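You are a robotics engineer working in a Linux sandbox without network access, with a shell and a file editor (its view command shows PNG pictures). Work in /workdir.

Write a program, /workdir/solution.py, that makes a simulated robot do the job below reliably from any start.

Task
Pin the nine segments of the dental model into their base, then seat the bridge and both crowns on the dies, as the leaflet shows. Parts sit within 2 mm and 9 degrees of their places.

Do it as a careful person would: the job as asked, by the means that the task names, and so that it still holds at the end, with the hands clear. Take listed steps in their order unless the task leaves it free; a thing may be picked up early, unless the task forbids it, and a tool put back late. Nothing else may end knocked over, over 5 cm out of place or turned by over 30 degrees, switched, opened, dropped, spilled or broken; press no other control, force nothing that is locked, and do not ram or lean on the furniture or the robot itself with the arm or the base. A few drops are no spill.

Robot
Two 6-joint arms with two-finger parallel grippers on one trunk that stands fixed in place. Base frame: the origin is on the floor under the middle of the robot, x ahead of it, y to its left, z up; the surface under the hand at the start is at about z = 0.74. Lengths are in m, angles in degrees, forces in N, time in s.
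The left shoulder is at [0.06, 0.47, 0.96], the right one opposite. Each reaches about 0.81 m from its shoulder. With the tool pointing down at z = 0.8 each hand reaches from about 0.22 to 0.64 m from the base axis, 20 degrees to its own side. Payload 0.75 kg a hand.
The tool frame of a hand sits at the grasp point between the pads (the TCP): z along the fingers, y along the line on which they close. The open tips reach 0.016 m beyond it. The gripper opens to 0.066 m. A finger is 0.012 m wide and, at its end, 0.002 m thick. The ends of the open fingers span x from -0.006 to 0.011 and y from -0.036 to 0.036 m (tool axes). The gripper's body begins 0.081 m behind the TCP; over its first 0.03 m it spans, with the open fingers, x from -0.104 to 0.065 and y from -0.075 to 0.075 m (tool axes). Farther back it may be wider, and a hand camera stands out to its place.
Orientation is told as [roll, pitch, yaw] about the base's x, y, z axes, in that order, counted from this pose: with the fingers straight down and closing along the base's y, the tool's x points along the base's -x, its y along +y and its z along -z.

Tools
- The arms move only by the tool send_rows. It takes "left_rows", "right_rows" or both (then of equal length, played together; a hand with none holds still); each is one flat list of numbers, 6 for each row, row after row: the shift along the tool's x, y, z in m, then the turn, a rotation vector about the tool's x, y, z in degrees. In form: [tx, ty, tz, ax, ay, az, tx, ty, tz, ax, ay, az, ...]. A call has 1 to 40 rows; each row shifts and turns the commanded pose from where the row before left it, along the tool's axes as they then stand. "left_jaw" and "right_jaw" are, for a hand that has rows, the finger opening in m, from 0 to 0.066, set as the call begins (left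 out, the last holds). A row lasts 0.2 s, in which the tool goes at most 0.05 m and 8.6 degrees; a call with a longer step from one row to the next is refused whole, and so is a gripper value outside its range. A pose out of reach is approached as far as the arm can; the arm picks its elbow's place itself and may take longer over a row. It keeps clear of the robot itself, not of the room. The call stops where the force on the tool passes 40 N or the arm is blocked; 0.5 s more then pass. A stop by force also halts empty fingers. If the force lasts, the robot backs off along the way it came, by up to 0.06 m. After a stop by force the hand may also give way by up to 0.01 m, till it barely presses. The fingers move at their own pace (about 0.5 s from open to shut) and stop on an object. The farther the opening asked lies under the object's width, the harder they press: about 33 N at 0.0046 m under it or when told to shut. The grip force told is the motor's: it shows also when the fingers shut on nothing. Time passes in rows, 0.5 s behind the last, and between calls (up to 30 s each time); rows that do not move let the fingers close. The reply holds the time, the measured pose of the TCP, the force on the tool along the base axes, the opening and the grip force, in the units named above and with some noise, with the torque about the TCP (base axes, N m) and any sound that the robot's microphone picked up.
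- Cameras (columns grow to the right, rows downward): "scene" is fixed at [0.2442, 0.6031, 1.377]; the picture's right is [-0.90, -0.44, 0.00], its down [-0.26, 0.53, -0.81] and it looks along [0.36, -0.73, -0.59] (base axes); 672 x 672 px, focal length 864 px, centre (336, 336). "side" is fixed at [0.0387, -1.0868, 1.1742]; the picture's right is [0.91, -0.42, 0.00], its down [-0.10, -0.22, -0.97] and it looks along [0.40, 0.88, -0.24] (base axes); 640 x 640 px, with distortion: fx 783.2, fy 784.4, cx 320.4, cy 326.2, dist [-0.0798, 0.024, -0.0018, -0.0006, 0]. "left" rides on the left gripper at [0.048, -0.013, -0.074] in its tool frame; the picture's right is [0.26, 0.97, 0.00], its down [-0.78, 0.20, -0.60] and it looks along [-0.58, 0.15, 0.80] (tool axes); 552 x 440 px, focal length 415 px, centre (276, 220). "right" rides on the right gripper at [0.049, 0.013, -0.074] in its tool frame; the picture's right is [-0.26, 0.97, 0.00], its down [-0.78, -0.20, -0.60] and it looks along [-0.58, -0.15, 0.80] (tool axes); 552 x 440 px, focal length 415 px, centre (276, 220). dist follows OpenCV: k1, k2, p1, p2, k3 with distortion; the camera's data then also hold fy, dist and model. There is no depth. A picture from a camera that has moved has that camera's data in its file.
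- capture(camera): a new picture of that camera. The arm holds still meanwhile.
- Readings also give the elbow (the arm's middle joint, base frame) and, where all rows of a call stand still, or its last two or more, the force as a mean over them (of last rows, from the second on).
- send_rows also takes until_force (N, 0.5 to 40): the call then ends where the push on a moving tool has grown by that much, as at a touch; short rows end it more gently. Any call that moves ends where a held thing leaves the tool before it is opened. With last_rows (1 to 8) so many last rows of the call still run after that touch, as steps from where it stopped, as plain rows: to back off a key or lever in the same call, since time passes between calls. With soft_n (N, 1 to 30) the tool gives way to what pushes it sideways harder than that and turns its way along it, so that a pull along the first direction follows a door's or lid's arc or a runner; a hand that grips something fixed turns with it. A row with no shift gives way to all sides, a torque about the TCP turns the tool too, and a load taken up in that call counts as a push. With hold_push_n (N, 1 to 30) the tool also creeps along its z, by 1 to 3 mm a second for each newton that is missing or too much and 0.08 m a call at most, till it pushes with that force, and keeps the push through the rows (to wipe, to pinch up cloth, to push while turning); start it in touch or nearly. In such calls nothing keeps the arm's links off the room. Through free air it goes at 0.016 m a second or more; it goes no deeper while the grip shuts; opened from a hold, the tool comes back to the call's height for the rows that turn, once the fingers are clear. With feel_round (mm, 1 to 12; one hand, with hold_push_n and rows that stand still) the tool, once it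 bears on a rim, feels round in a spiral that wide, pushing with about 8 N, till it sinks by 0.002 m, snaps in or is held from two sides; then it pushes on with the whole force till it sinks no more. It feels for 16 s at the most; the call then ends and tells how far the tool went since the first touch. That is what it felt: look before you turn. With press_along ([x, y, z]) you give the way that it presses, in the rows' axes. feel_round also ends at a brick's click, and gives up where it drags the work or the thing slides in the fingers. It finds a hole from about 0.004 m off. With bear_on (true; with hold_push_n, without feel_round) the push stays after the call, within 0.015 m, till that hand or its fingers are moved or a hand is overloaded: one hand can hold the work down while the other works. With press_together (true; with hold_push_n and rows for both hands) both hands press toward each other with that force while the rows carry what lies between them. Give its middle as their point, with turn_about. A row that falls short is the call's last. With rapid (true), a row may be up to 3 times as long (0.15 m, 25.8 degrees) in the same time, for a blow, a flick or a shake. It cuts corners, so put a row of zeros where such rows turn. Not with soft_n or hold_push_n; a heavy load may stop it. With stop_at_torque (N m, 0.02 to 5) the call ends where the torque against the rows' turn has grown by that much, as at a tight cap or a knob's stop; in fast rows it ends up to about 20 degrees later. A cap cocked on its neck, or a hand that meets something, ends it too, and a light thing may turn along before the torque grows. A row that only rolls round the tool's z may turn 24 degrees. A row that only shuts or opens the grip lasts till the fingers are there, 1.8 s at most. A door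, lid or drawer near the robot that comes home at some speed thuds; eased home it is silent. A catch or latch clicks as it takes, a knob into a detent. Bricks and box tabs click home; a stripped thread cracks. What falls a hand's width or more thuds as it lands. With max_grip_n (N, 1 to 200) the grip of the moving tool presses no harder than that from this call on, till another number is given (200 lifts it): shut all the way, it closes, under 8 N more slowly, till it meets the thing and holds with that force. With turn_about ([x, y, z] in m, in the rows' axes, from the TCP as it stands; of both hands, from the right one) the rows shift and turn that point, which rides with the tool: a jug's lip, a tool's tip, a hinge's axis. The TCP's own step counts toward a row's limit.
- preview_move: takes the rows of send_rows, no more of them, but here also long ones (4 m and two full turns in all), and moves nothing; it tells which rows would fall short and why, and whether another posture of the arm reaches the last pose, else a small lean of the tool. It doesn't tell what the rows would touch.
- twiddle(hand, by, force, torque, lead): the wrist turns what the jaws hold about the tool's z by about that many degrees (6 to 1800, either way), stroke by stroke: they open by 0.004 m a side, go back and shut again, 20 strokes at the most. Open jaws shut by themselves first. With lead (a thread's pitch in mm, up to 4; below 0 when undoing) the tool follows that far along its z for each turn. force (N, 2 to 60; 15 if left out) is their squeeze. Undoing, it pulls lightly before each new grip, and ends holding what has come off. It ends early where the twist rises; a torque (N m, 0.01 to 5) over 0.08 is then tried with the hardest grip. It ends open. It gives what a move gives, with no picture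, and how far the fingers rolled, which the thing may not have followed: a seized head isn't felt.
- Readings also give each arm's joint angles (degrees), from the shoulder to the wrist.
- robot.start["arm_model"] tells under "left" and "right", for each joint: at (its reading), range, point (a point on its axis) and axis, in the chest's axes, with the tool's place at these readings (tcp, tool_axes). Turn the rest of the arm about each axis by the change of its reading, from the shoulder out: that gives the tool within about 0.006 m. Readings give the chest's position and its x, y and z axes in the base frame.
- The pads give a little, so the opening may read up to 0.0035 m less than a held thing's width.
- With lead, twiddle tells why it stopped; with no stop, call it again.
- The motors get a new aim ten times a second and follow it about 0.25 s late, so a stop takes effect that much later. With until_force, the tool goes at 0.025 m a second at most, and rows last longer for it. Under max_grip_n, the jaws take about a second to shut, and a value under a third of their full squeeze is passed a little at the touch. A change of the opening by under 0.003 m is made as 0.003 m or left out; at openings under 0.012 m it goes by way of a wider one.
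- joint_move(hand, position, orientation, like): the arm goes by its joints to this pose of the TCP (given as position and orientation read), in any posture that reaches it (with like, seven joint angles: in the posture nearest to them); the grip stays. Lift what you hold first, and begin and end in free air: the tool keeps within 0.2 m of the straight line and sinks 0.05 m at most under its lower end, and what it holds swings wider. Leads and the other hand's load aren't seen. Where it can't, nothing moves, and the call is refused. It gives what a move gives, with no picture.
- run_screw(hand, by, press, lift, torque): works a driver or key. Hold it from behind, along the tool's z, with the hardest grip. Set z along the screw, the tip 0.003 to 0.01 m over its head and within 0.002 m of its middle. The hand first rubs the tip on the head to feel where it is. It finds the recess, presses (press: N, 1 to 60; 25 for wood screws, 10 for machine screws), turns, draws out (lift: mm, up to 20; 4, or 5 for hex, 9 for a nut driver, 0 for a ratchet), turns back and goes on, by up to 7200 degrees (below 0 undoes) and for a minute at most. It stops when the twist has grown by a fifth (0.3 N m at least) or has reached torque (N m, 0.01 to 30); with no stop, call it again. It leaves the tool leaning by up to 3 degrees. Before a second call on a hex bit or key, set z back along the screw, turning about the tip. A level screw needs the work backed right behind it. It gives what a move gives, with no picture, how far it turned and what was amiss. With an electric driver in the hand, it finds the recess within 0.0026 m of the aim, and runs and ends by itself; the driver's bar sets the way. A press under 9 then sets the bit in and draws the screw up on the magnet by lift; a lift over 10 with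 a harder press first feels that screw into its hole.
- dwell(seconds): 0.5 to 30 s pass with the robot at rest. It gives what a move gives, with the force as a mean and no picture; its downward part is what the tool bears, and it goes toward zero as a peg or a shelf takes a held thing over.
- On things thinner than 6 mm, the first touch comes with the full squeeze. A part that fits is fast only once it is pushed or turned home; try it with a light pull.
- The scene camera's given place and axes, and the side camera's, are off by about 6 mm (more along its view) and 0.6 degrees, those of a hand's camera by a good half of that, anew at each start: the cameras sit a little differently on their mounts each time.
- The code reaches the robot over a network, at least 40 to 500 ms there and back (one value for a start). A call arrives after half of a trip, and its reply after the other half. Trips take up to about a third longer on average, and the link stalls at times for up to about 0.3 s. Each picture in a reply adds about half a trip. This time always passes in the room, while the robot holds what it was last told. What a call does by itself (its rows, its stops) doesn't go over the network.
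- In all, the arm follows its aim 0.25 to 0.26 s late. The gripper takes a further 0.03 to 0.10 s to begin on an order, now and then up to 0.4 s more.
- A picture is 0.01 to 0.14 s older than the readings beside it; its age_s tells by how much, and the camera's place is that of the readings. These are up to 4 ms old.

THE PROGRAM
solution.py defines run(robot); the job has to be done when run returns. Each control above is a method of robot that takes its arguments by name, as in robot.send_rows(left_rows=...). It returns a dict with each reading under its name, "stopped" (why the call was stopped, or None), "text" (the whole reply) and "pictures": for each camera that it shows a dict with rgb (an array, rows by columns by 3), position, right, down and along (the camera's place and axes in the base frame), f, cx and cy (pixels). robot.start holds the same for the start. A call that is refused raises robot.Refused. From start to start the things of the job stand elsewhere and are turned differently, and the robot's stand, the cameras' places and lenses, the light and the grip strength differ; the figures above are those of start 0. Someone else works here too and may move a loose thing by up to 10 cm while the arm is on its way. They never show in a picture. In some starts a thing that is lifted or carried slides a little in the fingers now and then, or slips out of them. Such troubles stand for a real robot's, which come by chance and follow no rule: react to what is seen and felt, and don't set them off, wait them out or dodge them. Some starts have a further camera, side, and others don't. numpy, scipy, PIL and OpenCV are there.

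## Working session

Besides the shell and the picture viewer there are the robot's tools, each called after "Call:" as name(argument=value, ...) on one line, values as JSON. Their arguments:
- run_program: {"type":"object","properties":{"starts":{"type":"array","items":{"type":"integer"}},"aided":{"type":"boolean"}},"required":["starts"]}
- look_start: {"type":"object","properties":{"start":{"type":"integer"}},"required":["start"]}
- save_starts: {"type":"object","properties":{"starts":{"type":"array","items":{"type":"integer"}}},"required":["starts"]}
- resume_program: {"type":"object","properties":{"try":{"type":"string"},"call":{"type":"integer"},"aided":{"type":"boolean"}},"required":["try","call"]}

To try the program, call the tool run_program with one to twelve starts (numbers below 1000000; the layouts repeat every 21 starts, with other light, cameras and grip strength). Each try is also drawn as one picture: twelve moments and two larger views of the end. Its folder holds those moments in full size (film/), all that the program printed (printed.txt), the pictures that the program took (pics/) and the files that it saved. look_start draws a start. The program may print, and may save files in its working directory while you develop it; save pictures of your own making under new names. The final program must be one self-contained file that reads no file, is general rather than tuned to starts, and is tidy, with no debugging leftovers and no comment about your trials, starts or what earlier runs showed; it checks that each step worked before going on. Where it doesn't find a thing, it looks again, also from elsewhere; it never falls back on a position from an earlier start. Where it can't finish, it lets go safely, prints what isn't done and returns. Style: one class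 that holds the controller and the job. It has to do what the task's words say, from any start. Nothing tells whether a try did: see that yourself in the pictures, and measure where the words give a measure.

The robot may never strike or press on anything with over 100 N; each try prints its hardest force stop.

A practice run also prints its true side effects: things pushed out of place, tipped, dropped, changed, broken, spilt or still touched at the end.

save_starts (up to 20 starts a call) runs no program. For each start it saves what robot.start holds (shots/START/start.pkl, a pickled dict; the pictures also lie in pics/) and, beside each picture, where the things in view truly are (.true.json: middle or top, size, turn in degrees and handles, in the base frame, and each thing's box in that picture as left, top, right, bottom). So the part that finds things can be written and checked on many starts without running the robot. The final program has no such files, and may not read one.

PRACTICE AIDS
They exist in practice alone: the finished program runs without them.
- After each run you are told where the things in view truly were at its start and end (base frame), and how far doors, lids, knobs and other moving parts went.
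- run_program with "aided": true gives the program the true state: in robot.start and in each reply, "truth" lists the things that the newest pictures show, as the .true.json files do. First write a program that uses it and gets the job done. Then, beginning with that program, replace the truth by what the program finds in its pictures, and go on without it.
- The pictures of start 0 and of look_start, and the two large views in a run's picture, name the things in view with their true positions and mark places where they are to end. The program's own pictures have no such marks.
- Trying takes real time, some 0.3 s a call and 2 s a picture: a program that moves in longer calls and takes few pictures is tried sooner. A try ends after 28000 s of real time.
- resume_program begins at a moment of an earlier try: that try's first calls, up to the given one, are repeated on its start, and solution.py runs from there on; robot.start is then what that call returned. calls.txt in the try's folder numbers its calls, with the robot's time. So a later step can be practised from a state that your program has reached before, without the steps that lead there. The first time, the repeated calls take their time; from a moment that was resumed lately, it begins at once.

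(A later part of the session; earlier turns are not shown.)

```bash
cd /workdir && sed -n 1330,1831p job.py | head -c 29500
```

```text
        work = [] if other_tool is None else [other_tool, raised(other_tool, 45)]
        screens = self.things(without=[name]) + [piece for tool in work[:1] for piece in whole_hand(tool, 8)] + [(place, shape)]
        other_sight = np.zeros(3) if other_eye is None else unit(other_eye - target)
        options = []
        for turn, tilt, distance in product(range(-45, 61, 15), tilts, (190, 230, 280, 340)):
            view = self.looking_at(hand, target, bearing(hand, target) - SIDE[hand] * turn, tilt, distance)
            eye = put(view, self.local[hand + ' camera'][:3, 3])
            cost = distance / 100 + self.strain(hand, [view]) / 4 + 4 * (unit(eye - target) @ other_sight) ** 2
            options.append((cost + self.whim() / 3, view, eye))
        best = np.inf, None
        for cost, view, eye in sorted(options, key=lambda option: option[0]):
            if cost >= best[0]:
                break
            if overlap(whole_hand(view, 66), points, 18) < 0 and (not work or self.apart(OTHER[hand], work, view) > 28):
                cost += 4 * np.mean(cast(screens, eye, unit(marks - eye))[0][:, 0] != len(screens) - 1)
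                best = min(best, (cost, view), key=lambda option: option[0])
        if best[1] is None:
            raise Trouble(f'there is no place from which to watch the {name}')
        return best[1]

    # --------------------------------------------------------------------------------------------- the work

    def lookout(self, hand, number=0):
        """Poses high over a hand's side of the bench."""
        x, y, azimuth = LOOKOUTS[number]
        return self.looking_at(hand, np.array([x, -SIDE[hand] * y, BENCH]), -SIDE[hand] * azimuth, -5, 420, low=3)

    def find(self, name, hand=None, first=0):
        """Looks for a support from one lookout after another."""
        hand = hand or SUPPORTS[name].hand
        for number in np.roll(range(4), -first):
            self.travel(hand, self.lookout(hand, number), 66)
            if self.spot(name, self.capture(hand)):
                return
        raise Trouble(f'the {name} is not to be seen')

    def calibrate(self, hand):
        """Finds how a hand's camera sits, from the outline of the fingers."""
        for number, opening in enumerate((30, 44, 20, 36)):
            self.travel(hand, self.lookout(hand, number), opening)
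            if self.best_fit(hand, [self.capture(hand)], lambda _: None, range(4), least=.82, enough=1):
                return
        raise Trouble(f'the {hand} camera does not show the fingers')

    def prepare(self):
        """Calibrates the hand cameras on the fingers and the arms on the base, and finds all things."""
        for hand in SIDE:
            self.calibrate(hand)
        self.find('base', first=1)
        for hand in ('right', 'left'):
            for azimuth, tilt, distance in ((35, 5, 260), (70, 25, 170), (20, 22, 170)):
                self.travel(hand, self.looking_at(hand, self.world('base')[:3, 3], -SIDE[hand] * azimuth, tilt, distance), 66)
                self.observe('base', self.capture(hand))
            for name, support in SUPPORTS.items():
                if name != 'base' and support.hand == hand:
                    self.find(name)

    def sees(self, name):
        """Measures a part, and what it stands on, with the working hand's camera; tells whether it is there."""
        picture, parent = self.capture(self.hand), self.parent[name]
        return (self.follow(parent if parent in SUPPORTS else name, [picture]) > 0 and self.shown([name], [picture]) > .7 * PARTS[name].least_share
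                and not (parent == 'base' and any(self.stump_shows(die, picture) for die in PARTS[name].dies)))

    def look_at_part(self, name):
        if not self.sees(name):
            raise Trouble(f'the {name} is not where it was')

    def stands_there(self, name):
        """Takes a near look at a standing part, if possible from where it will be taken; tells whether it is there."""
        if self.parent[name] != 'base':
            self.slacken(self.parent[name], 2.5)
        plan, target = self.plan_grip(name), put(self.world(name), 10 * UP)
        self.hand = plan.hand
        azimuths = [np.degrees(np.arctan2(*(self.world(name) @ plan.grip.tool)[1::-1, 2]))] if plan.grip else []
        tools = [self.looking_at(self.hand, target, azimuth, 12, 190) for azimuth in azimuths + [bearing(self.hand, target)]]
        self.travel(self.hand, next((tool for tool in tools if self.strain(self.hand, [tool]) < np.inf), tools[-1]), 60)
        return self.sees(name)

    def lies_there(self, name, spot, last):
        """Looks at a spot from two sides and tells whether a part lies near it. Tries all its rests and yaws."""
        hand = self.hand = min(SIDE, key=lambda side: np.linalg.norm(spot - shoulder(side)))
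        self.assume_lying(name, at(*spot - 5 * UP) @ rests(name)[0], 30, 30)
        self.travel(hand, self.plan_view(hand, name, self.world(name), (-20, -5)), 66)
        picture = self.capture(hand)
        points, numbers = self.bench_map(spot[:2] - 80, spot[:2] + 80)
        odd = cv2.GaussianBlur(np.nan_to_num(self.oddness(name, picture, points, numbers)).clip(0), (0, 0), 3)
        spot = points.reshape(-1, 3)[np.argmax(odd * (np.linalg.norm(points - spot, axis=2) < 50))]
        is_round = len(PARTS[name].dies) == 1
        kinds = {round(rest[2, 2]): rest for rest in rests(name)}.values() if is_round else rests(name)
        places = [at(*spot - 5 * UP, yaw) @ rest for rest in kinds for yaw in range(0, 360, 24)]
        merits, places = self.try_places(name, picture, places, 4, 9)
        best = [i for i in np.argsort(-merits) if merits[i] >= np.sort(merits.reshape(-1, 15)[i // 15])[-2]]
        if merits.max() < 0:
            return False
        self.travel(hand, self.plan_view(hand, name, places[best[0]], (-20, -5), self.world(picture.camera)[:3, 3]), 66)
        picture = self.capture(hand)
        more_merits, places = self.try_places(name, picture, places[best], 3, 3)
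        place = places[np.argmax(merits[best] + more_merits)]
        if is_round:
            # A crown looks the same all round. Unless it stands as it last did, it is taken as turned the handiest way.
            turned = [place @ at(0, 0, 0, turn) for turn in range(0, 360, 30)]
            place = (pose(last[:3, :3], place[:3, 3]) if min(place[2, 2], last[2, 2]) > .9
                     else min(turned, key=lambda each: self.plan_grip(name, each).cost))
        self.assume_lying(name, place, 1.5, 2)
        return self.observe(name, picture, least=.3 if PARTS[name].dies else .6) > 0

    def odd_spots(self, name):
        """Looks all over the bench for what may be a lost part. Pictures of parts on the leaflet show at other spots
        from each lookout, so most lookouts have to agree."""
        points, numbers = self.bench_map((NEAR_EDGE, -620), (740, 560))
        views = []
        for hand in SIDE:
            for number in (*range(1, len(LOOKOUTS)), 0):
                self.travel(hand, self.lookout(hand, number), 66)
                views.append(self.oddness(name, self.capture(hand), points, numbers))
        count = np.isfinite(views).sum(0)
        near = np.min([np.linalg.norm((points - shoulder(hand))[..., :2], axis=2) for hand in SIDE], 0) < ARM_SPAN
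        odd = np.where(near & (count > 1), np.take_along_axis(np.sort(views, 0), count[None] // 3, 0)[0], 0)
        for _ in range(4):
            spot = points.reshape(-1, 3)[odd.argmax()]
            print('   odd', spot, odd.max())
            if odd.max() > .02:
                yield spot
            odd[np.linalg.norm(points - spot, axis=2) < 40] = 0

    def locate(self, name):
        """Finds a part and takes a near look at it: where it was last, in its slot, in its seat, or lying about."""
        part, last = PARTS[name], self.world(name)
        if self.stands_there(name) if self.parent[name] else self.lies_there(name, put(last, part.shape.middle), last):
            return
        for support, place in ((part.support, part.slot), ('base', part.seat)):
            self.assume(name, support, place, IN_SLOT)
            if support != 'base':
                self.find(support)
            if self.stands_there(name):
                return
        if not any(self.lies_there(name, spot, last) for spot in self.odd_spots(name)):
            self.mishaps += 3
            raise Trouble(f'the {name} is nowhere to be seen')

    def turn_support(self, name):
        """Takes a support across its width and slides it to a handier place."""
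        hand, start = SUPPORTS[name].hand, self.world(name)
        place, handle = self.plan_turn(name)
        self.travel(hand, raised(start @ handle, 45), 66)
        if not self.follow(name, [self.capture(hand)]):
            raise Trouble(f'the {name} is not where it was')
        start = self.world(name)
        for height in (20, 5, 0):
            self.move(hand, raised(start @ handle, height), learn=True)
        self.turn_joints(hand, np.zeros(6))
        self.shut(hand, FIRM)
        if abs(self.opening(hand) - SUPPORT_WIDTH) < 5:
            self.turned.add(name)
            self.assume(name, None, place, spread((4, 4, .5), (.1, .1, 3)))
            for share in (.25, .5, .75, 1):
                self.move(hand, start @ step(gap(start, place) * share) @ handle)
        self.set_jaws(hand, 66)
        self.lift(hand, 45)

    def close_on(self, name, grip):
        """Brings the open fingers to a part and shuts them on it."""
        hand, opening, meeting = self.hand, self.open_width(name, grip), self.parent[name] in SIDE
        up = self.world(name)[:3, 2] if meeting else UP

        def over(height):
            return at(*height * up) @ self.world(name) @ grip.tool
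        self.travel(hand, over(16), opening, meeting)
        self.look_at_part(name)
        way = self.way_up(hand, over(0), put(over(0), NIB), 7 * up)
        self.stroke(hand, over(4), way)
        self.look_at_part(name)
        extra, allowance = 0., np.zeros(3)
        for _ in range(7):
            for _ in range(5):
                if self.stroke(hand, at(*allowance) @ over(extra), way) < .75:
                    break
            self.turn_joints(hand, np.zeros(6))
            self.look_at_part(name)
            miss = put(self.world(hand), NIB) - put(over(extra), NIB)
            print('   grip miss', miss)
            if np.linalg.norm(miss) < 1.3 and abs(miss @ up) < .7 and abs(miss @ over(0)[:3, 1]) < .9:
                self.shut(hand, GENTLE)
                print('   width', self.opening(hand), grip.width, 0)
                if EMPTY < self.opening(hand) < grip.width + .9:
                    return
                # Jaws that stay too wide have caught something under the hold.
                extra += .5 * (self.opening(hand) > EMPTY)
                self.set_jaws(hand, opening)
                self.slacken(name, 2)
            allowance = np.clip(allowance - .5 * miss, -1, 1)
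        raise Trouble(f'the fingers get no hold on the {name}')

    def take(self, name):
        """Picks a part up that has just been looked at."""
        support = self.parent[name]
        plan = self.plan_grip(name) if support == PARTS[name].support else self.plan_pick(name)
        print('   cost', plan.cost)
        if plan.cost > AWKWARD and support == PARTS[name].support and support not in self.turned:
            self.turn_support(support)
            self.locate(name)
            plan = self.plan_grip(name)
        if plan.grip is None:
            plan = self.plan_pick(name)
        print('   plan', plan.hand, plan.cost, rest_of(name, self.world(name)), plan.grip.width, *[[np.degrees(np.arctan2(T[1, 2], T[0, 2])).round(), np.degrees(np.arccos(-T[2, 2]) * -np.sign(T[2, 0])).round()] for T in (self.world(name) @ plan.grip.tool, self.seat_of(name) @ plan.grip.tool)])
        self.grasp(name, plan.hand, plan.grip)

    def grasp(self, name, hand, grip):
        """Shuts a hand on a part and lifts it off what carries it; if that is the other hand, it lets go."""
        self.hand, carrier, part = hand, self.parent[name], PARTS[name]
        self.close_on(name, grip)
        self.hand_over(name, hand)
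        self.loosen(name, spread(.6, .3))
        self.slacken(name, 3)
        start = self.world(hand)
        if carrier in SIDE:
            self.set_jaws(carrier, self.opening(carrier) + 12)
            self.move(hand, self.world(name) @ at(0, 0, 25) @ inverse(self.local[name]))
            self.swing(carrier, self.world(carrier) @ at(0, 0, -80))
        else:
            self.lift(hand, 30)
        self.shut(hand, FIRM)
        picture = self.capture(hand)
        if carrier == part.support and part.pins and self.hangs_on(name, picture):
            for height in (10, 1):
                self.move(hand, raised(start, height))
            self.assume(name, carrier, part.slot, IN_SLOT)
            self.slacken(carrier, 10)
            raise Trouble(f'the {name} sticks in its stand')
        if self.opening(hand) < EMPTY or not self.follow(name, [picture]):
            raise Trouble(f'the {name} is not in the hand')

    def pass_over(self, name, taker):
        """Holds a part out for the other hand to take."""
        hand, other = self.hand, OTHER[self.hand]
        place = self.plan_meeting(name, {hand: inverse(self.local[name]), other: taker.tool})
        print('   meet', place[:3, 3], [np.degrees(self.joints_for(h, place @ T)).round() for h, T in ((hand, inverse(self.local[name])), (other, taker.tool))])
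        self.travel(other, place @ at(0, 0, 20) @ taker.tool @ at(0, 0, -80), self.open_width(name, taker))
        self.travel(hand, place @ inverse(self.local[name]) @ at(0, 0, -60))
        self.travel(hand, place @ inverse(self.local[name]), meeting=True)
        self.shut(hand, GENTLE)
        if not self.follow(name, [self.capture(other), self.capture(hand)]):
            raise Trouble(f'the {name} is not in the hand')
        self.grasp(name, other, taker)

    def grip_on(self, name):
        """The grip in which a part is held."""
        return SimpleNamespace(cost=0., tool=inverse(self.local[name]), width=self.opening(self.hand) + PAD_GIVE)

    def carry_on(self, name, stuck):
        """Does the best next thing with a held part: sets it, passes it to the other hand, or lays it down."""
        grip, points = self.grip_on(name), self.obstacles(name)
        setting = steepness(grip) + self.reaching(self.hand, grip, self.seat_of(name)) + self.crowding(name, grip, points)
        passing, taker = taker_for(grip, self.takers(name, OTHER[self.hand], points) if setting > AWKWARD else [])
        print('   carry', setting, passing)
        if stuck or min(setting, passing) > 1.5 * HOPELESS:
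            self.lay_down(name)
        elif passing + PASSING < setting:
            self.pass_over(name, taker)
        else:
            self.set_down(name)

    def lay_down(self, name):
        """Lets a held part go just over the bench."""
        hand, plan = self.hand, self.plan_lay(name, [(self.hand, self.grip_on(name))])
        print('   lay', plan.cost, rest_of(name, plan.rest), put(plan.rest, SHAPES[name].middle), np.degrees(np.arccos(-plan.tool[2, 2]) * -np.sign(plan.tool[2, 0])))
        self.travel(hand, raised(plan.tool, 20))
        for height in (8, 0):
            self.move(hand, raised(plan.tool, height), learn=True)
        self.assume_lying(name, plan.rest, 10, 20)
        self.set_jaws(hand, plan.grip.width + 14)
        self.lift(hand, 45)

    def seat_of(self, name):
        """Where a part is to end; crowns follow their dies, which have some play."""
        shifts = [put(self.world(die), stump(die)) - put(self.seat_of(die), stump(die)) for die in PARTS[name].dies]
        return at(*np.mean(shifts or [np.zeros(3)], 0)) @ self.world('base') @ PARTS[name].seat

    def look_at_seat(self, name, degrees):
        """Measures a part and the base with both cameras. Returns the part's twist from its seat."""
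        pictures = [self.capture(hand) for hand in (self.hand, OTHER[self.hand])]
        self.slacken(name, degrees)
        for picture in pictures[::-1]:
            self.observe('base', picture)
        if not self.follow(name, pictures):
            raise Trouble(f'the {name} is not to be seen at its seat')
        twist = gap(self.seat_of(name), self.world(name))
        print('   at seat', twist[:3], np.degrees(twist[3:]))
        return twist

    def away(self, name):
        """The direction in which a part's seat is free."""
        return self.seat_of(name)[:3, 0] * PARTS[name].free_side

    def tool_over_seat(self, name, height, aside=0.):
        """The tool pose that holds a part over its seat, so far away from the segment before it."""
        return at(*(height * UP + aside * self.away(name))) @ self.seat_of(name) @ inverse(self.local[name])

    def feet_errors(self, name):
        """How far a held part's pins or mouths are from the middles of what takes them."""
        return put(self.world(name), PARTS[name].feet) - put(raised(self.seat_of(name), PARTS[name].depth), PARTS[name].feet)

    def slant(self, name):
        """Where a held part goes for each mm that it sinks by the shoulder alone, and that joint's turn for it."""
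        rate = self.rates(self.hand, put(self.world(name), PARTS[name].feet[0]))[:3, 1]
        return rate / -rate[2], -1 / rate[2]

    def aim(self, name, nudge):
        """Strokes down to just over the seat till the part would go in by the shoulder alone; tells whether it would."""
        part, hand = PARTS[name], self.hand
        mouth = put(self.seat_of(name), part.feet.mean(0) + part.depth * UP)
        way = self.way_up(hand, self.tool_over_seat(name, part.depth), mouth, STROKE * (UP + DRIFT * self.away(name)))
        margin, looked = 4., False
        for count in range(24):
            slant = self.slant(name)[0]
            tool = at(*(nudge - slant * (HOVER + .5))) @ self.tool_over_seat(name, part.depth - .5 + margin, .15 + .6 * margin)
            error = self.stroke(hand, tool, way)
            if not margin and (not looked or error > 2):
                self.look_at_seat(name, 2)
                self.order(self.robot.dwell, seconds=.5)
                looked = True
            errors = self.feet_errors(name)
            height = errors[0, 2]
            misses = np.linalg.norm((errors + slant * (height + .5) - nudge - .15 * self.away(name))[:, :2], axis=1)
            print('   aim', margin, (errors + slant * (height + .5) - nudge).ravel()[:2], misses, 'height %.1f' % height)
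            if not margin and height < 3 and misses[0] < .4 + .01 * count and misses.max() < .6 + .01 * count:
                return True
            margin = min(error, 4) * (error > 1.5)
        return False

    def enter(self, name):
        """Lowers an aimed part by the shoulder alone, a path that is known exactly; tells whether it went in."""
        for _ in range(3):
            height = self.feet_errors(name)[0, 2]
            self.turn_joints(self.hand, np.eye(6)[1] * self.slant(name)[1] * (height + 2.5))
            now = self.feet_errors(name)[0, 2]
            print('   enter', self.feet_errors(name).ravel())
            if now < -1.3 or height - now < .3 and now < .2:
                break
        self.look_at_seat(name, 2)
        return self.feet_errors(name)[0, 2] < -1

    def sink(self, name):
        """Lowers an entered part as far as the fingers have room; tells whether it is deep enough to be let go."""
        part, hand = PARTS[name], self.hand
        room = release_height(self.tool_over_seat(name, 0), self.opening(hand) + PAD_GIVE, cloud(self.things(), 2))
        lowest = np.clip(room, .3 * part.depth, .5 * part.depth)
        print('   room', room)
        for _ in range(3):
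            twist = gap(self.seat_of(name), self.world(name))
            if twist[2] < lowest + 1:
                break
            held = put(self.world(hand), NIB)
            shift = put(self.tool_over_seat(name, lowest), NIB) - held
            rates = self.rates(hand, held)[:3, 1:3]
            self.turn_joints(hand, np.r_[0, np.linalg.lstsq(rates, shift, rcond=None)[0], 0, 0, 0])
            if twist[2] - self.look_at_seat(name, 2)[2] < .4:
                break
        twist = gap(self.seat_of(name), self.world(name))
        return twist[2] < .68 * part.depth and np.degrees(np.linalg.norm(twist[3:])) < 10

    def watch(self, name, tool):
        """Brings the free hand to where it sees a part's seat while the other works there."""
        eye = put(tool, self.local[self.hand + ' camera'][:3, 3])
        view = self.plan_view(OTHER[self.hand], name, raised(self.seat_of(name), 2), (5, 18, 30), eye, tool)
        self.travel(OTHER[self.hand], view, 66)

    def set_down(self, name):
        """Puts a held part into its seat and lets it go."""
        part, hand = PARTS[name], self.hand
        self.watch(name, self.tool_over_seat(name, 2))
        self.travel(hand, self.tool_over_seat(name, part.depth + 22, 5))
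        for attempt in range(8):
            self.look_at_seat(name, 3)
            nudge = .4 * (attempt > 1) * np.array([np.cos(2.4 * attempt), np.sin(2.4 * attempt), 0])
            if self.aim(name, nudge) and self.enter(name) and self.sink(name):
                break
            height = gap(self.seat_of(name), self.world(name))[2]
            if height < part.depth - 2:
                self.move(hand, raised(self.world(hand), part.depth + 2 - height))
            self.move(hand, at(*(18 * UP + 4 * self.away(name))) @ self.world(hand))
        else:
            raise Trouble(f'the {name} does not go in')
        print('   free', gap(self.seat_of(name), self.world(name))[2])
        self.hand_over(name, 'base')
        self.set_jaws(hand, loosened(self.opening(hand) + PAD_GIVE))
        self.lift(hand, 30)
        self.set_jaws(hand, 40)

    def is_seated(self, name):
        """Has the watching hand look where a part that was let go over its seat has come to rest."""
        part, last = PARTS[name], self.local[name]
        pictures = [self.capture(OTHER[self.hand])]
        self.assume(name, 'base', part.seat, spread(3, 5))
        self.observe('base', *pictures)
        guesses = [(part.seat, spread((.4, .4, .6), 1.5)), (last, spread((1, 1, 3), 4 * part.give)),
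                   (last, spread(3, 12 * part.give))]
        limits = dict(least=.25, enough=.6, handicap=.25) if part.dies else dict(handicap=.07)
        if (not self.best_fit(name, pictures, lambda guess: self.assume(name, 'base', *guess), guesses, **limits)
                or any(self.stump_shows(die, *pictures) for die in part.dies)):
            raise Trouble(f'the {name} is not to be seen at its seat')
        twist = gap(self.seat_of(name), self.world(name))
        print('   SEATED', name, twist[:3], np.degrees(twist[3:]))
        return np.linalg.norm([*twist[:2], max(twist[2], 0)]) < 1.6 and np.degrees(np.linalg.norm(twist[3:])) < 7.5

    def press(self, name):
        """Pushes a part that stands proud home with the shut fingers."""
        hand, corners = self.hand, PARTS[name].shape.points
        top = corners[corners[:, 2] > corners[:, 2].max() - 1.5]
        top = top[np.linalg.norm(top - top.mean(0), axis=1).argmin()] if np.ptp(top[:, 0]) > 12 else top.mean(0)
        touch, home = (pose(aimed(bearing(hand, place[:3, 3]), 35), put(place, top)) @ at(*-NIB)
                       for place in (self.world(name), self.seat_of(name)))
        self.watch(name, home)
        self.travel(hand, raised(touch, 15), 0)
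        for tool in (raised(touch, 9), raised(touch, 4), raised(home, -2)):
            self.move(hand, tool)
        self.lift(hand, 35)
        self.set_jaws(hand, 40)

    def gets_home(self, name):
        """Tells whether a part at its seat is home, if need be after a push."""
        if self.is_seated(name):
            return True
        if np.hypot(*gap(self.seat_of(name), self.world(name))[:2]) > 2.5:
            return False
        self.press(name)
        return self.is_seated(name)

    def recover(self, name):
        """Gets the hands clear after a step that did not work, and finds out whether one still holds the part."""
        part, holder = PARTS[name], self.parent[name]
        if holder in SIDE and self.opening(holder) < EMPTY:
            self.assume(name, part.support, part.slot, IN_SLOT)
        meeting = np.linalg.norm((self.world('left') - self.world('right'))[:3, 3]) < MEETING
        for hand in sorted(SIDE, key=self.held_by) if meeting else [self.hand]:
            if not self.held_by(hand):
                self.set_jaws(hand, min(loosened(self.opening(hand) + PAD_GIVE), 66))
            if meeting:
                self.swing(hand, self.world(hand) @ at(0, 0, -45))
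            elif self.lowest(hand, self.world(hand)) < CRUISE - 5:
                self.lift(hand, 30)
        if self.parent[name] in SIDE:
            self.hand, held = holder, self.local[name]
            turned = [at(*NIB) @ step(np.radians([0, 0, 0, 0, turn, 0])) @ at(*-NIB) @ held
                      for turn in (0, -20, 20, -40, 40, -60, 60)]
            self.best_fit(name, [self.capture(holder)], lambda place: self.assume(name, holder, place, spread(2, 8)),
                          turned, least=part.least_share, handicap=.03)

    def fit(self, name):
        """Brings a part into its seat, going on from wherever a step that did not work has left it."""
        self.mishaps, upsets = 0, 0
        for _ in range(16):
            try:
                if upsets:
                    self.recover(name)
                if self.parent[name] not in SIDE:
                    self.locate(name)
                    if self.parent[name] == 'base':
                        self.watch(name, self.world(self.hand))
                        if self.gets_home(name):
                            return
                    upsets = 0
                    self.take(name)
                self.carry_on(name, stuck=upsets > 2)
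                if self.parent[name] == 'base' and self.gets_home(name):
                    return
                upsets = 0
            except Trouble as trouble:
                print(f'Trying again: {trouble}.')
                self.mishaps, upsets = self.mishaps + 1, upsets + 1
                if self.mishaps > 8:
                    break
        raise Trouble(f'the {name} could not be fitted')

    def withdraw(self, hand):
        """Lays down what a hand still holds, and takes the hand clear."""
        self.hand = hand
        for name in self.held_by(hand):
            if self.opening(hand) > EMPTY:
                self.lay_down(name)
        self.travel(hand, self.lookout(hand), 66)

    def run(self):
        try:
            self.prepare()
            for name in PARTS:
                self.fit(name)
                self.assume(name, 'base', PARTS[name].seat, IN_SEAT)
                self.done.add(name)
        except Trouble as trouble:
            print(f'Giving up: {trouble}.')
        for hand in SIDE:
            try:
                self.withdraw(hand)
            except Trouble as trouble:
                print(f'The {hand} hand is not clear: {trouble}.')
        missing = [name for name in PARTS if name not in self.done]
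        print('Not done: ' + ', '.join(missing) + '.' if missing else 'All twelve parts are seated.')


def run(robot):
    DentalJob(robot).run()
```

```bash
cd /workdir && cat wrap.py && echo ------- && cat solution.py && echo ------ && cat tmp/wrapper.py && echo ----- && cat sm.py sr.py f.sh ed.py
```

```text
"""dev wrapper: logs, dumps of every observe, checkpoints"""
import traceback,shutil
from dv import *
class Proxy:
    def __init__(s,robot): s.r=robot; s.n=0; s.start=robot.start; s.Refused=robot.Refused; s.log=[]; s.seen={a:(np.array(b['centre'])*1e3,b['yaw']) for a,b in truth(robot.start.get('truth') or []).items()}; s.now=None
    def __getattr__(s,k):
        def call(**kw):
            s.n+=1; r=getattr(s.r,k)(**kw); s.log.append((s.n,k,kw,{a:b for a,b in r.items() if a not in('pictures',)}))
            odd={a:b for a,b in r.items() if b and not(a in('text','t','pictures','truth','stops so far') or a.startswith(('left','right','chest')))}
            for a,b in truth(r.get('truth') or []).items():
                c=np.array(b['centre'])*1e3; o=s.seen.get(a); s.seen[a]=c,b['yaw']
                if o is not None and a!=s.now and (np.linalg.norm(c-o[0])>3.5 or abs((b['yaw']-o[1]+180)%360-180)>5): print('  ## moved',s.n,a,o,'->',c,b['yaw'],b.get('tilt'))
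            if odd: print('  !!',s.n,k,str(odd)[:200])
            if r.get('heard')=='crash': raise RuntimeError('Error: crash heard')
            return r
        return call
def state(j): return pickle.dumps({k:({a:b for a,b in v.items() if a not in('pictures','arm_model','truth')} if k=='reply' else v) for k,v in j.__dict__.items() if k!='robot'})
class Dev(DentalJob):
    quiet=False
    def capture(s,hand):
        p=super().capture(hand); p.n=s.robot.n; p.all_marks=[]; os.makedirs('obs',exist_ok=True)
        pickle.dump(dict(rgb=p.image.astype(np.uint8),f=p.focal,cx=p.centre[0]+.5,cy=p.centre[1]+.5),open('obs/p%03d.pkl'%p.n,'wb')); return p
    def try_places(s,name,p,places,*a):
        pickle.dump((state(s),name,[(p.n,p.hand)],(places,a)),open('obs/t%03d.pkl'%p.n,'wb')); s.quiet=True; t=time.process_time(); m,F=super().try_places(name,p,places,*a); s.quiet=False
        i=np.argsort(-m)[:4]; print('   tried c%d'%p.n,len(places),'%.0fs'%(time.process_time()-t),[(rest_of(name,F[k]),round(m[k],1)) for k in i],put(F[i[0]],SHAPES[name].middle).round(),'true',s.robot.seen.get(name)); return m,F
    def odd_spots(s,name): print('  ## searching',name,s.robot.n); yield from super().odd_spots(name)
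    def lay_down(s,name): print('  ## laying',name,s.robot.n); super().lay_down(name)
    def shown(s,names,P):
        if s.quiet: return super().shown(names,P)
        tot=0
        for p in P:
            o=s.outline(p,names); tot+=o.weights.sum()
            if len(o.points) and getattr(s,'inside',0): p.all_marks.append((o,*find_edges(p,o.pixels,o.normals,o.tints,2))); np.save('obs/c%03d.npy'%p.n,np.median(o.pixels,0))
        r=super().shown(names,P); s.share=r,tot
        if not getattr(s,'inside',0): print('   shown',names[0].split()[0],'%.2f/%d'%s.share)
        return r
    def move(s,hand,tool,learn=False):
        super().move(hand,tool,learn); e=put(s.world(hand),NIB)-put(tool,NIB); print('    m%d'%s.robot.n,hand[0],e.round(1),'%.1f'%np.degrees(np.linalg.norm(gap(tool,s.world(hand))[3:])))
    def observe(s,name,*P,**kw):
        if s.quiet: return super().observe(name,*P,**kw)
        os.makedirs('obs',exist_ok=True); s.k=getattr(s,'k',0)+1; st=state(s); t=time.process_time()
        cam=P[0].camera; A=inverse(s.world(cam))@s.world(name); s.inside=1; r=super().observe(name,*P,**kw); s.inside=0; e=gap(A,inverse(s.world(cam))@s.world(name))
        pickle.dump((st,name,[(p.n,p.hand) for p in P],kw),open('obs/%03d.pkl'%s.k,'wb'))
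        for p in P:
            p.all_marks=p.all_marks[-2:]; cv2.imwrite('obs/d%03d.jpg'%p.n,draw(p),[1,85])
        print('  o%d c%s %s %s%.2f/%d'%(s.k,'+'.join(str(p.n)+p.hand[0] for p in P),name.split()[0],'' if r else 'FAIL ',*s.share),e[:3].round(1),np.degrees(e[3:]).round(1),'%.1fs'%(time.process_time()-t),file=s.out,flush=True)
        return r
    def checkpoint(s,tag):
        open('ck_%s.pkl'%tag,'wb').write(state(s)); print('==',tag,'call',s.robot.n,'t',s.reply['t'])
    def fit(s,name,*a,**kw):
        s.checkpoint(name.split()[0]); s.robot.now=name; return super().fit(name,*a,**kw)
    def turn_support(s,name): print('  ## turning',name,s.robot.n); super().turn_support(name)
    def press(s,name): print('  ## pressing',name,s.robot.n); super().press(name)
    def command_joints(s,hand,joints):
        super().command_joints(hand,joints)
        if 'leaflet' in s.robot.seen:
            c,yaw=s.robot.seen['leaflet']; P=put(inverse(at(c[0],c[1],740,yaw)),cloud(whole_hand(s.world(hand),s.opening(hand)),5))
            d=np.maximum((P[:,2]*193-(P[:,1]+96.5)*265)/328,np.abs(P[:,0])-210).min()
            if d<min(12,getattr(s,'least',99)-2): s.least=d; print('  ## leaflet %.0f at'%d,s.robot.n,hand)
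    @property
    def out(s): return sys.stdout
def go(robot,cls=Dev,resume=None,main=None):
    R=Proxy(robot); shutil.copy('/workdir/job.py','job_used.py')
    if resume:
        j=cls.__new__(cls); j.__dict__.update(pickle.load(open(resume[0],'rb'))); j.robot=R; R.n=resume[1]
    else: j=cls(R)
    real=sys.stdout; sys.stdout=open('full.txt','w',1)
    try: (main or cls.run)(j)
    except Exception: traceback.print_exc(file=sys.stdout)
    sys.stdout=real; pickle.dump(R.log,open('calls.pkl','wb')); open('ck_end.pkl','wb').write(state(j))
    print(open('full.txt').readlines()[-1][-120:].strip(),'cpu %.0f'%time.process_time())
def load(run,k):
    st,name,P,kw=pickle.load(open(glob.glob(f'/workdir/runs/{run}/obs/{k:03d}.pkl')[0],'rb')); j=DentalJob.__new__(DentalJob); j.__dict__.update(pickle.loads(st))
    return j,name,[picture(pickle.load(open(glob.glob(f'/workdir/runs/{run}/obs/p{n:03d}.pkl')[0],'rb')),h) for n,h in P]
def go_on(robot,run,tag='end',count=1,cls=Dev,before=None):
    """resume at a checkpoint of a run and fit the next parts"""
    d=f'/workdir/runs/{run}'
    n=int(open(d+'/calls.txt').readlines()[-1].split()[0]) if tag=='end' else int([l for l in open(d+'/full.txt') if l.startswith('== '+tag+' ')][0].split()[3])
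    def main(j):
        j.__dict__.setdefault('hand','right'); j.__dict__.setdefault('mishaps',0); j.__dict__.setdefault('turned',set()); j.k=0
        if before: before(j)
        for name in [p for p in PARTS if p not in j.done][:count]:
            j.fit(name); j.assume(name,'base',PARTS[name].seat,IN_SEAT); j.done.add(name)
        print('resumed parts done')
    go(robot,cls,(f'{d}/ck_{tag}.pkl',n),main)
class Dropper(Dev):
    """drops each part once at a random spot"""
    chance,hunt,budget={},.1,900
    def note(s,reply):
        super().note(reply)
        if s.robot.n>getattr(s,'began',0)+s.budget: raise RuntimeError('Error: over budget')
    def fit(s,name):
        s.rng=np.random.default_rng(int(s.reply['t']*10)); s.todrop=s.rng.random()<s.chance.get(name[:3],0); s.began=s.robot.n
        try: super().fit(name)
        except Trouble as t: print('## FAILED',t); raise
    def pass_over(s,name,tk): print('  ## passing',name,s.robot.n); super().pass_over(name,tk)
    def carry_on(s,name,stuck):
        if not s.todrop: return super().carry_on(name,stuck)
        s.todrop=False; h=s.hand; P=s.obstacles(name)
        while 1:
            p=np.r_[s.rng.uniform(280,560),SIDE[h]*s.rng.uniform(-60,450),BENCH+s.rng.uniform(25,50)]
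            T=pose(aimed(s.rng.uniform(0,360),s.rng.uniform(-15,70)),p)
            if np.linalg.norm((P-p)[:,:2],axis=1).min()>45 and s.strain(h,[T,raised(T,60)])<3 and s.has_room(T,40,P): break
        s.travel(h,T); s.set_jaws(h,s.opening(h)+20); s.lift(h,50); s.travel(h,s.looking_at(h,p*[1,1,0]+BENCH*UP,bearing(h,p),-5,330),66); s.capture(h)
        c=s.robot.seen[name][0]; print('  ## dropped',s.robot.n,p.round(),c)
        if s.rng.random()<s.hunt or c[2]>760: s.assume(name,PARTS[name].support,PARTS[name].slot,IN_SLOT)
        else: s.assume_lying(name,at(c[0]+s.rng.normal()*6,c[1]+s.rng.normal()*6,BENCH)@rests(name)[0],10,30)
        s.checkpoint('lost'+name.split()[0])
-------
import sys; sys.path.insert(0,'/workdir')
from wrap import *
Dropper.chance=dict(bar=.5,blu=.6,red=.6,gre=.6,bac=.6,sil=.8,gol=.7,whi=.7)
def run(robot): go(robot,Dropper)
------
import sys; sys.path.insert(0,'/workdir')
from wrap import *
def run(robot): go(robot)
-----
"""sm.py runs: one line per part"""
import sys,glob,re
ALL='-a' in sys.argv
for run in sys.argv[1:]:
  for d in sorted(glob.glob(f'runs/{run}*')):
    T=open(d+'/full.txt').read(); print(d[5:],*[l for l in T.split('== ')[0].split('\n') if 'FAIL' in l or '##' in l or '!!' in l or 'Giving' in l])
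    short=[]
    for blk in T.split('== ')[1:]:
        L=blk.split('\n'); out=L[0].split()[0]+'@'+L[0].split()[2]; n=0
        for l in L[1:]:
            s=l.split()
            if not s: continue
            f=[float(x) for x in re.findall(r'-?\d+\.\d*(?:e-?\d+)?',l)]
            if s[0]=='width': out+=' w%.1f/%.1f'%tuple(f[:2])
            elif s[0]=='grip': out+=' g'
            elif s[0]=='aim': n+=1; last=f
            elif s[0]=='enter':
                if n: out+=' | a%d(%.1f,%.1f)'%(n,last[1],last[2]); n=0
                out+=' e%.1f'%f[2]
            elif s[0]=='at': seat=f
            elif s[0]=='room': out+=' IN(%.1f,%.1f) r%.1f'%(seat[0],seat[1],f[0])
            elif s[0]=='free': out+=' rel%.1f'%f[0]
            elif s[0]=='SEATED': out+=' S[%.1f %.1f %.1f|%.0f %.0f %.0f]'%tuple(f[:6])
            elif s[0]=='!!' or s[0]=='##' or 'Trouble:' in l or s[0] in('Trying','Giving') or 'Error' in l: out+=' <'+l.strip()[:110]+'>'
        tries=out.count('|')-out.count('S['); odd='<' in out or tries>2 or out.count(' g')>3 or out.count(' w')!=1 or out.count('S[')!=1
        if odd or ALL: print('  ',out+(' a%d..'%n if n else ''))
        else: short.append('%s%d/%d'%(L[0][:2],out.count(' g'),tries))
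    print('   ok:',*short)
"""sr.py runs: recovery summary, one line per part"""
import sys,glob,re
for run in sys.argv[1:]:
  for d in sorted(glob.glob(f'runs/{run}*')):
    print(d[5:]); out=''
    for l in open(d+'/full.txt'):
        l=re.sub(r'np.(float|int)64','',l); s=l.split()
        if not s: continue
        f=[float(x) for x in re.findall(r'-?\d+\.\d*(?:e-?\d+)?',l)]
        if s[0]=='==':
            if s[1].startswith('lost'): out+=' @'+s[3]
            else: out+='\n '+s[1]+'@'+s[3]
        elif s[0]=='plan': out+=' |%s%.0f r%s t%.0f'%(s[1][0],float(s[2]),s[3][0:2].replace('No','-'),f[3])
        elif s[0]=='grip': out+=' g'
        elif s[0]=='width': out+=' w%.1f/%.1f'%tuple(f[:2])
        elif s[0]=='enter': out+=' e%.0f'%f[2]
        elif s[0]=='free': out+=' rel%.1f'%f[0]
        elif s[0]=='SEATED': out+=' S[%.1f %.1f %.1f|%.0f %.0f %.0f]'%tuple(f[:6])
        elif s[0]=='odd': out+=' odd%.2f'%f[-1]
        elif s[0]=='##' and s[1]=='dropped': k=out.rindex('\n'); out=out[:k]+out[k:].split('|')[0]+' DROP(%d,%d,%d)'%tuple(f[-3:])
        elif s[0]=='##' and s[1] in('laying','passing','searching','pressing','turning'): out+=' '+s[1][:4].upper()+'@'+s[-1]
        elif s[0]=='##' and s[1]=='moved' and 'stand' in l: pass
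        elif s[0] in('!!',): out+=' <!!%s>'%s[1] if 'stopped' in l or 'heard' in l else ''
        elif s[0]=='##' or s[0] in('Trying','Giving') or 'Error' in l: out+=' <'+' '.join(s).replace('Trying again: ','')[:80]+'>'
    print(out.strip('\n'))
#!/bin/bash
# f.sh run_dir [from] [count]: log without moves and observes
grep -v "^    m[0-9]\|^  o[0-9]\|^  File\|^    [a-z~^]\|^  *[~^]\|   shown" runs/$1/full.txt | sed -E 's/np.(float|int)64//g; s/([0-9]\.[0-9][0-9])[0-9]+/\1/g; s/ +/ /g' | cut -c1-190 | tail -n +${2:-1} | head -n ${3:-70}
class Ed:
    def __enter__(s): s.t=open('job.py').read(); return s
    def __exit__(s,e,*a):
        if e is None: open('job.py','w').write(s.t)
    def rep(s,a,b):
        assert s.t.count(a)==1,(s.t.count(a),a); s.t=s.t.replace(a,b)
    def between(s,a,b,new):
        assert s.t.count(a)==1,(s.t.count(a),a); i=s.t.index(a); k=s.t.index(b,i+1); s.t=s.t[:i]+new+s.t[k:]
```

```bash
cd /workdir && cp tmp/wrapper.py solution.py && python -c "import job"
```

```text
(no output)
```

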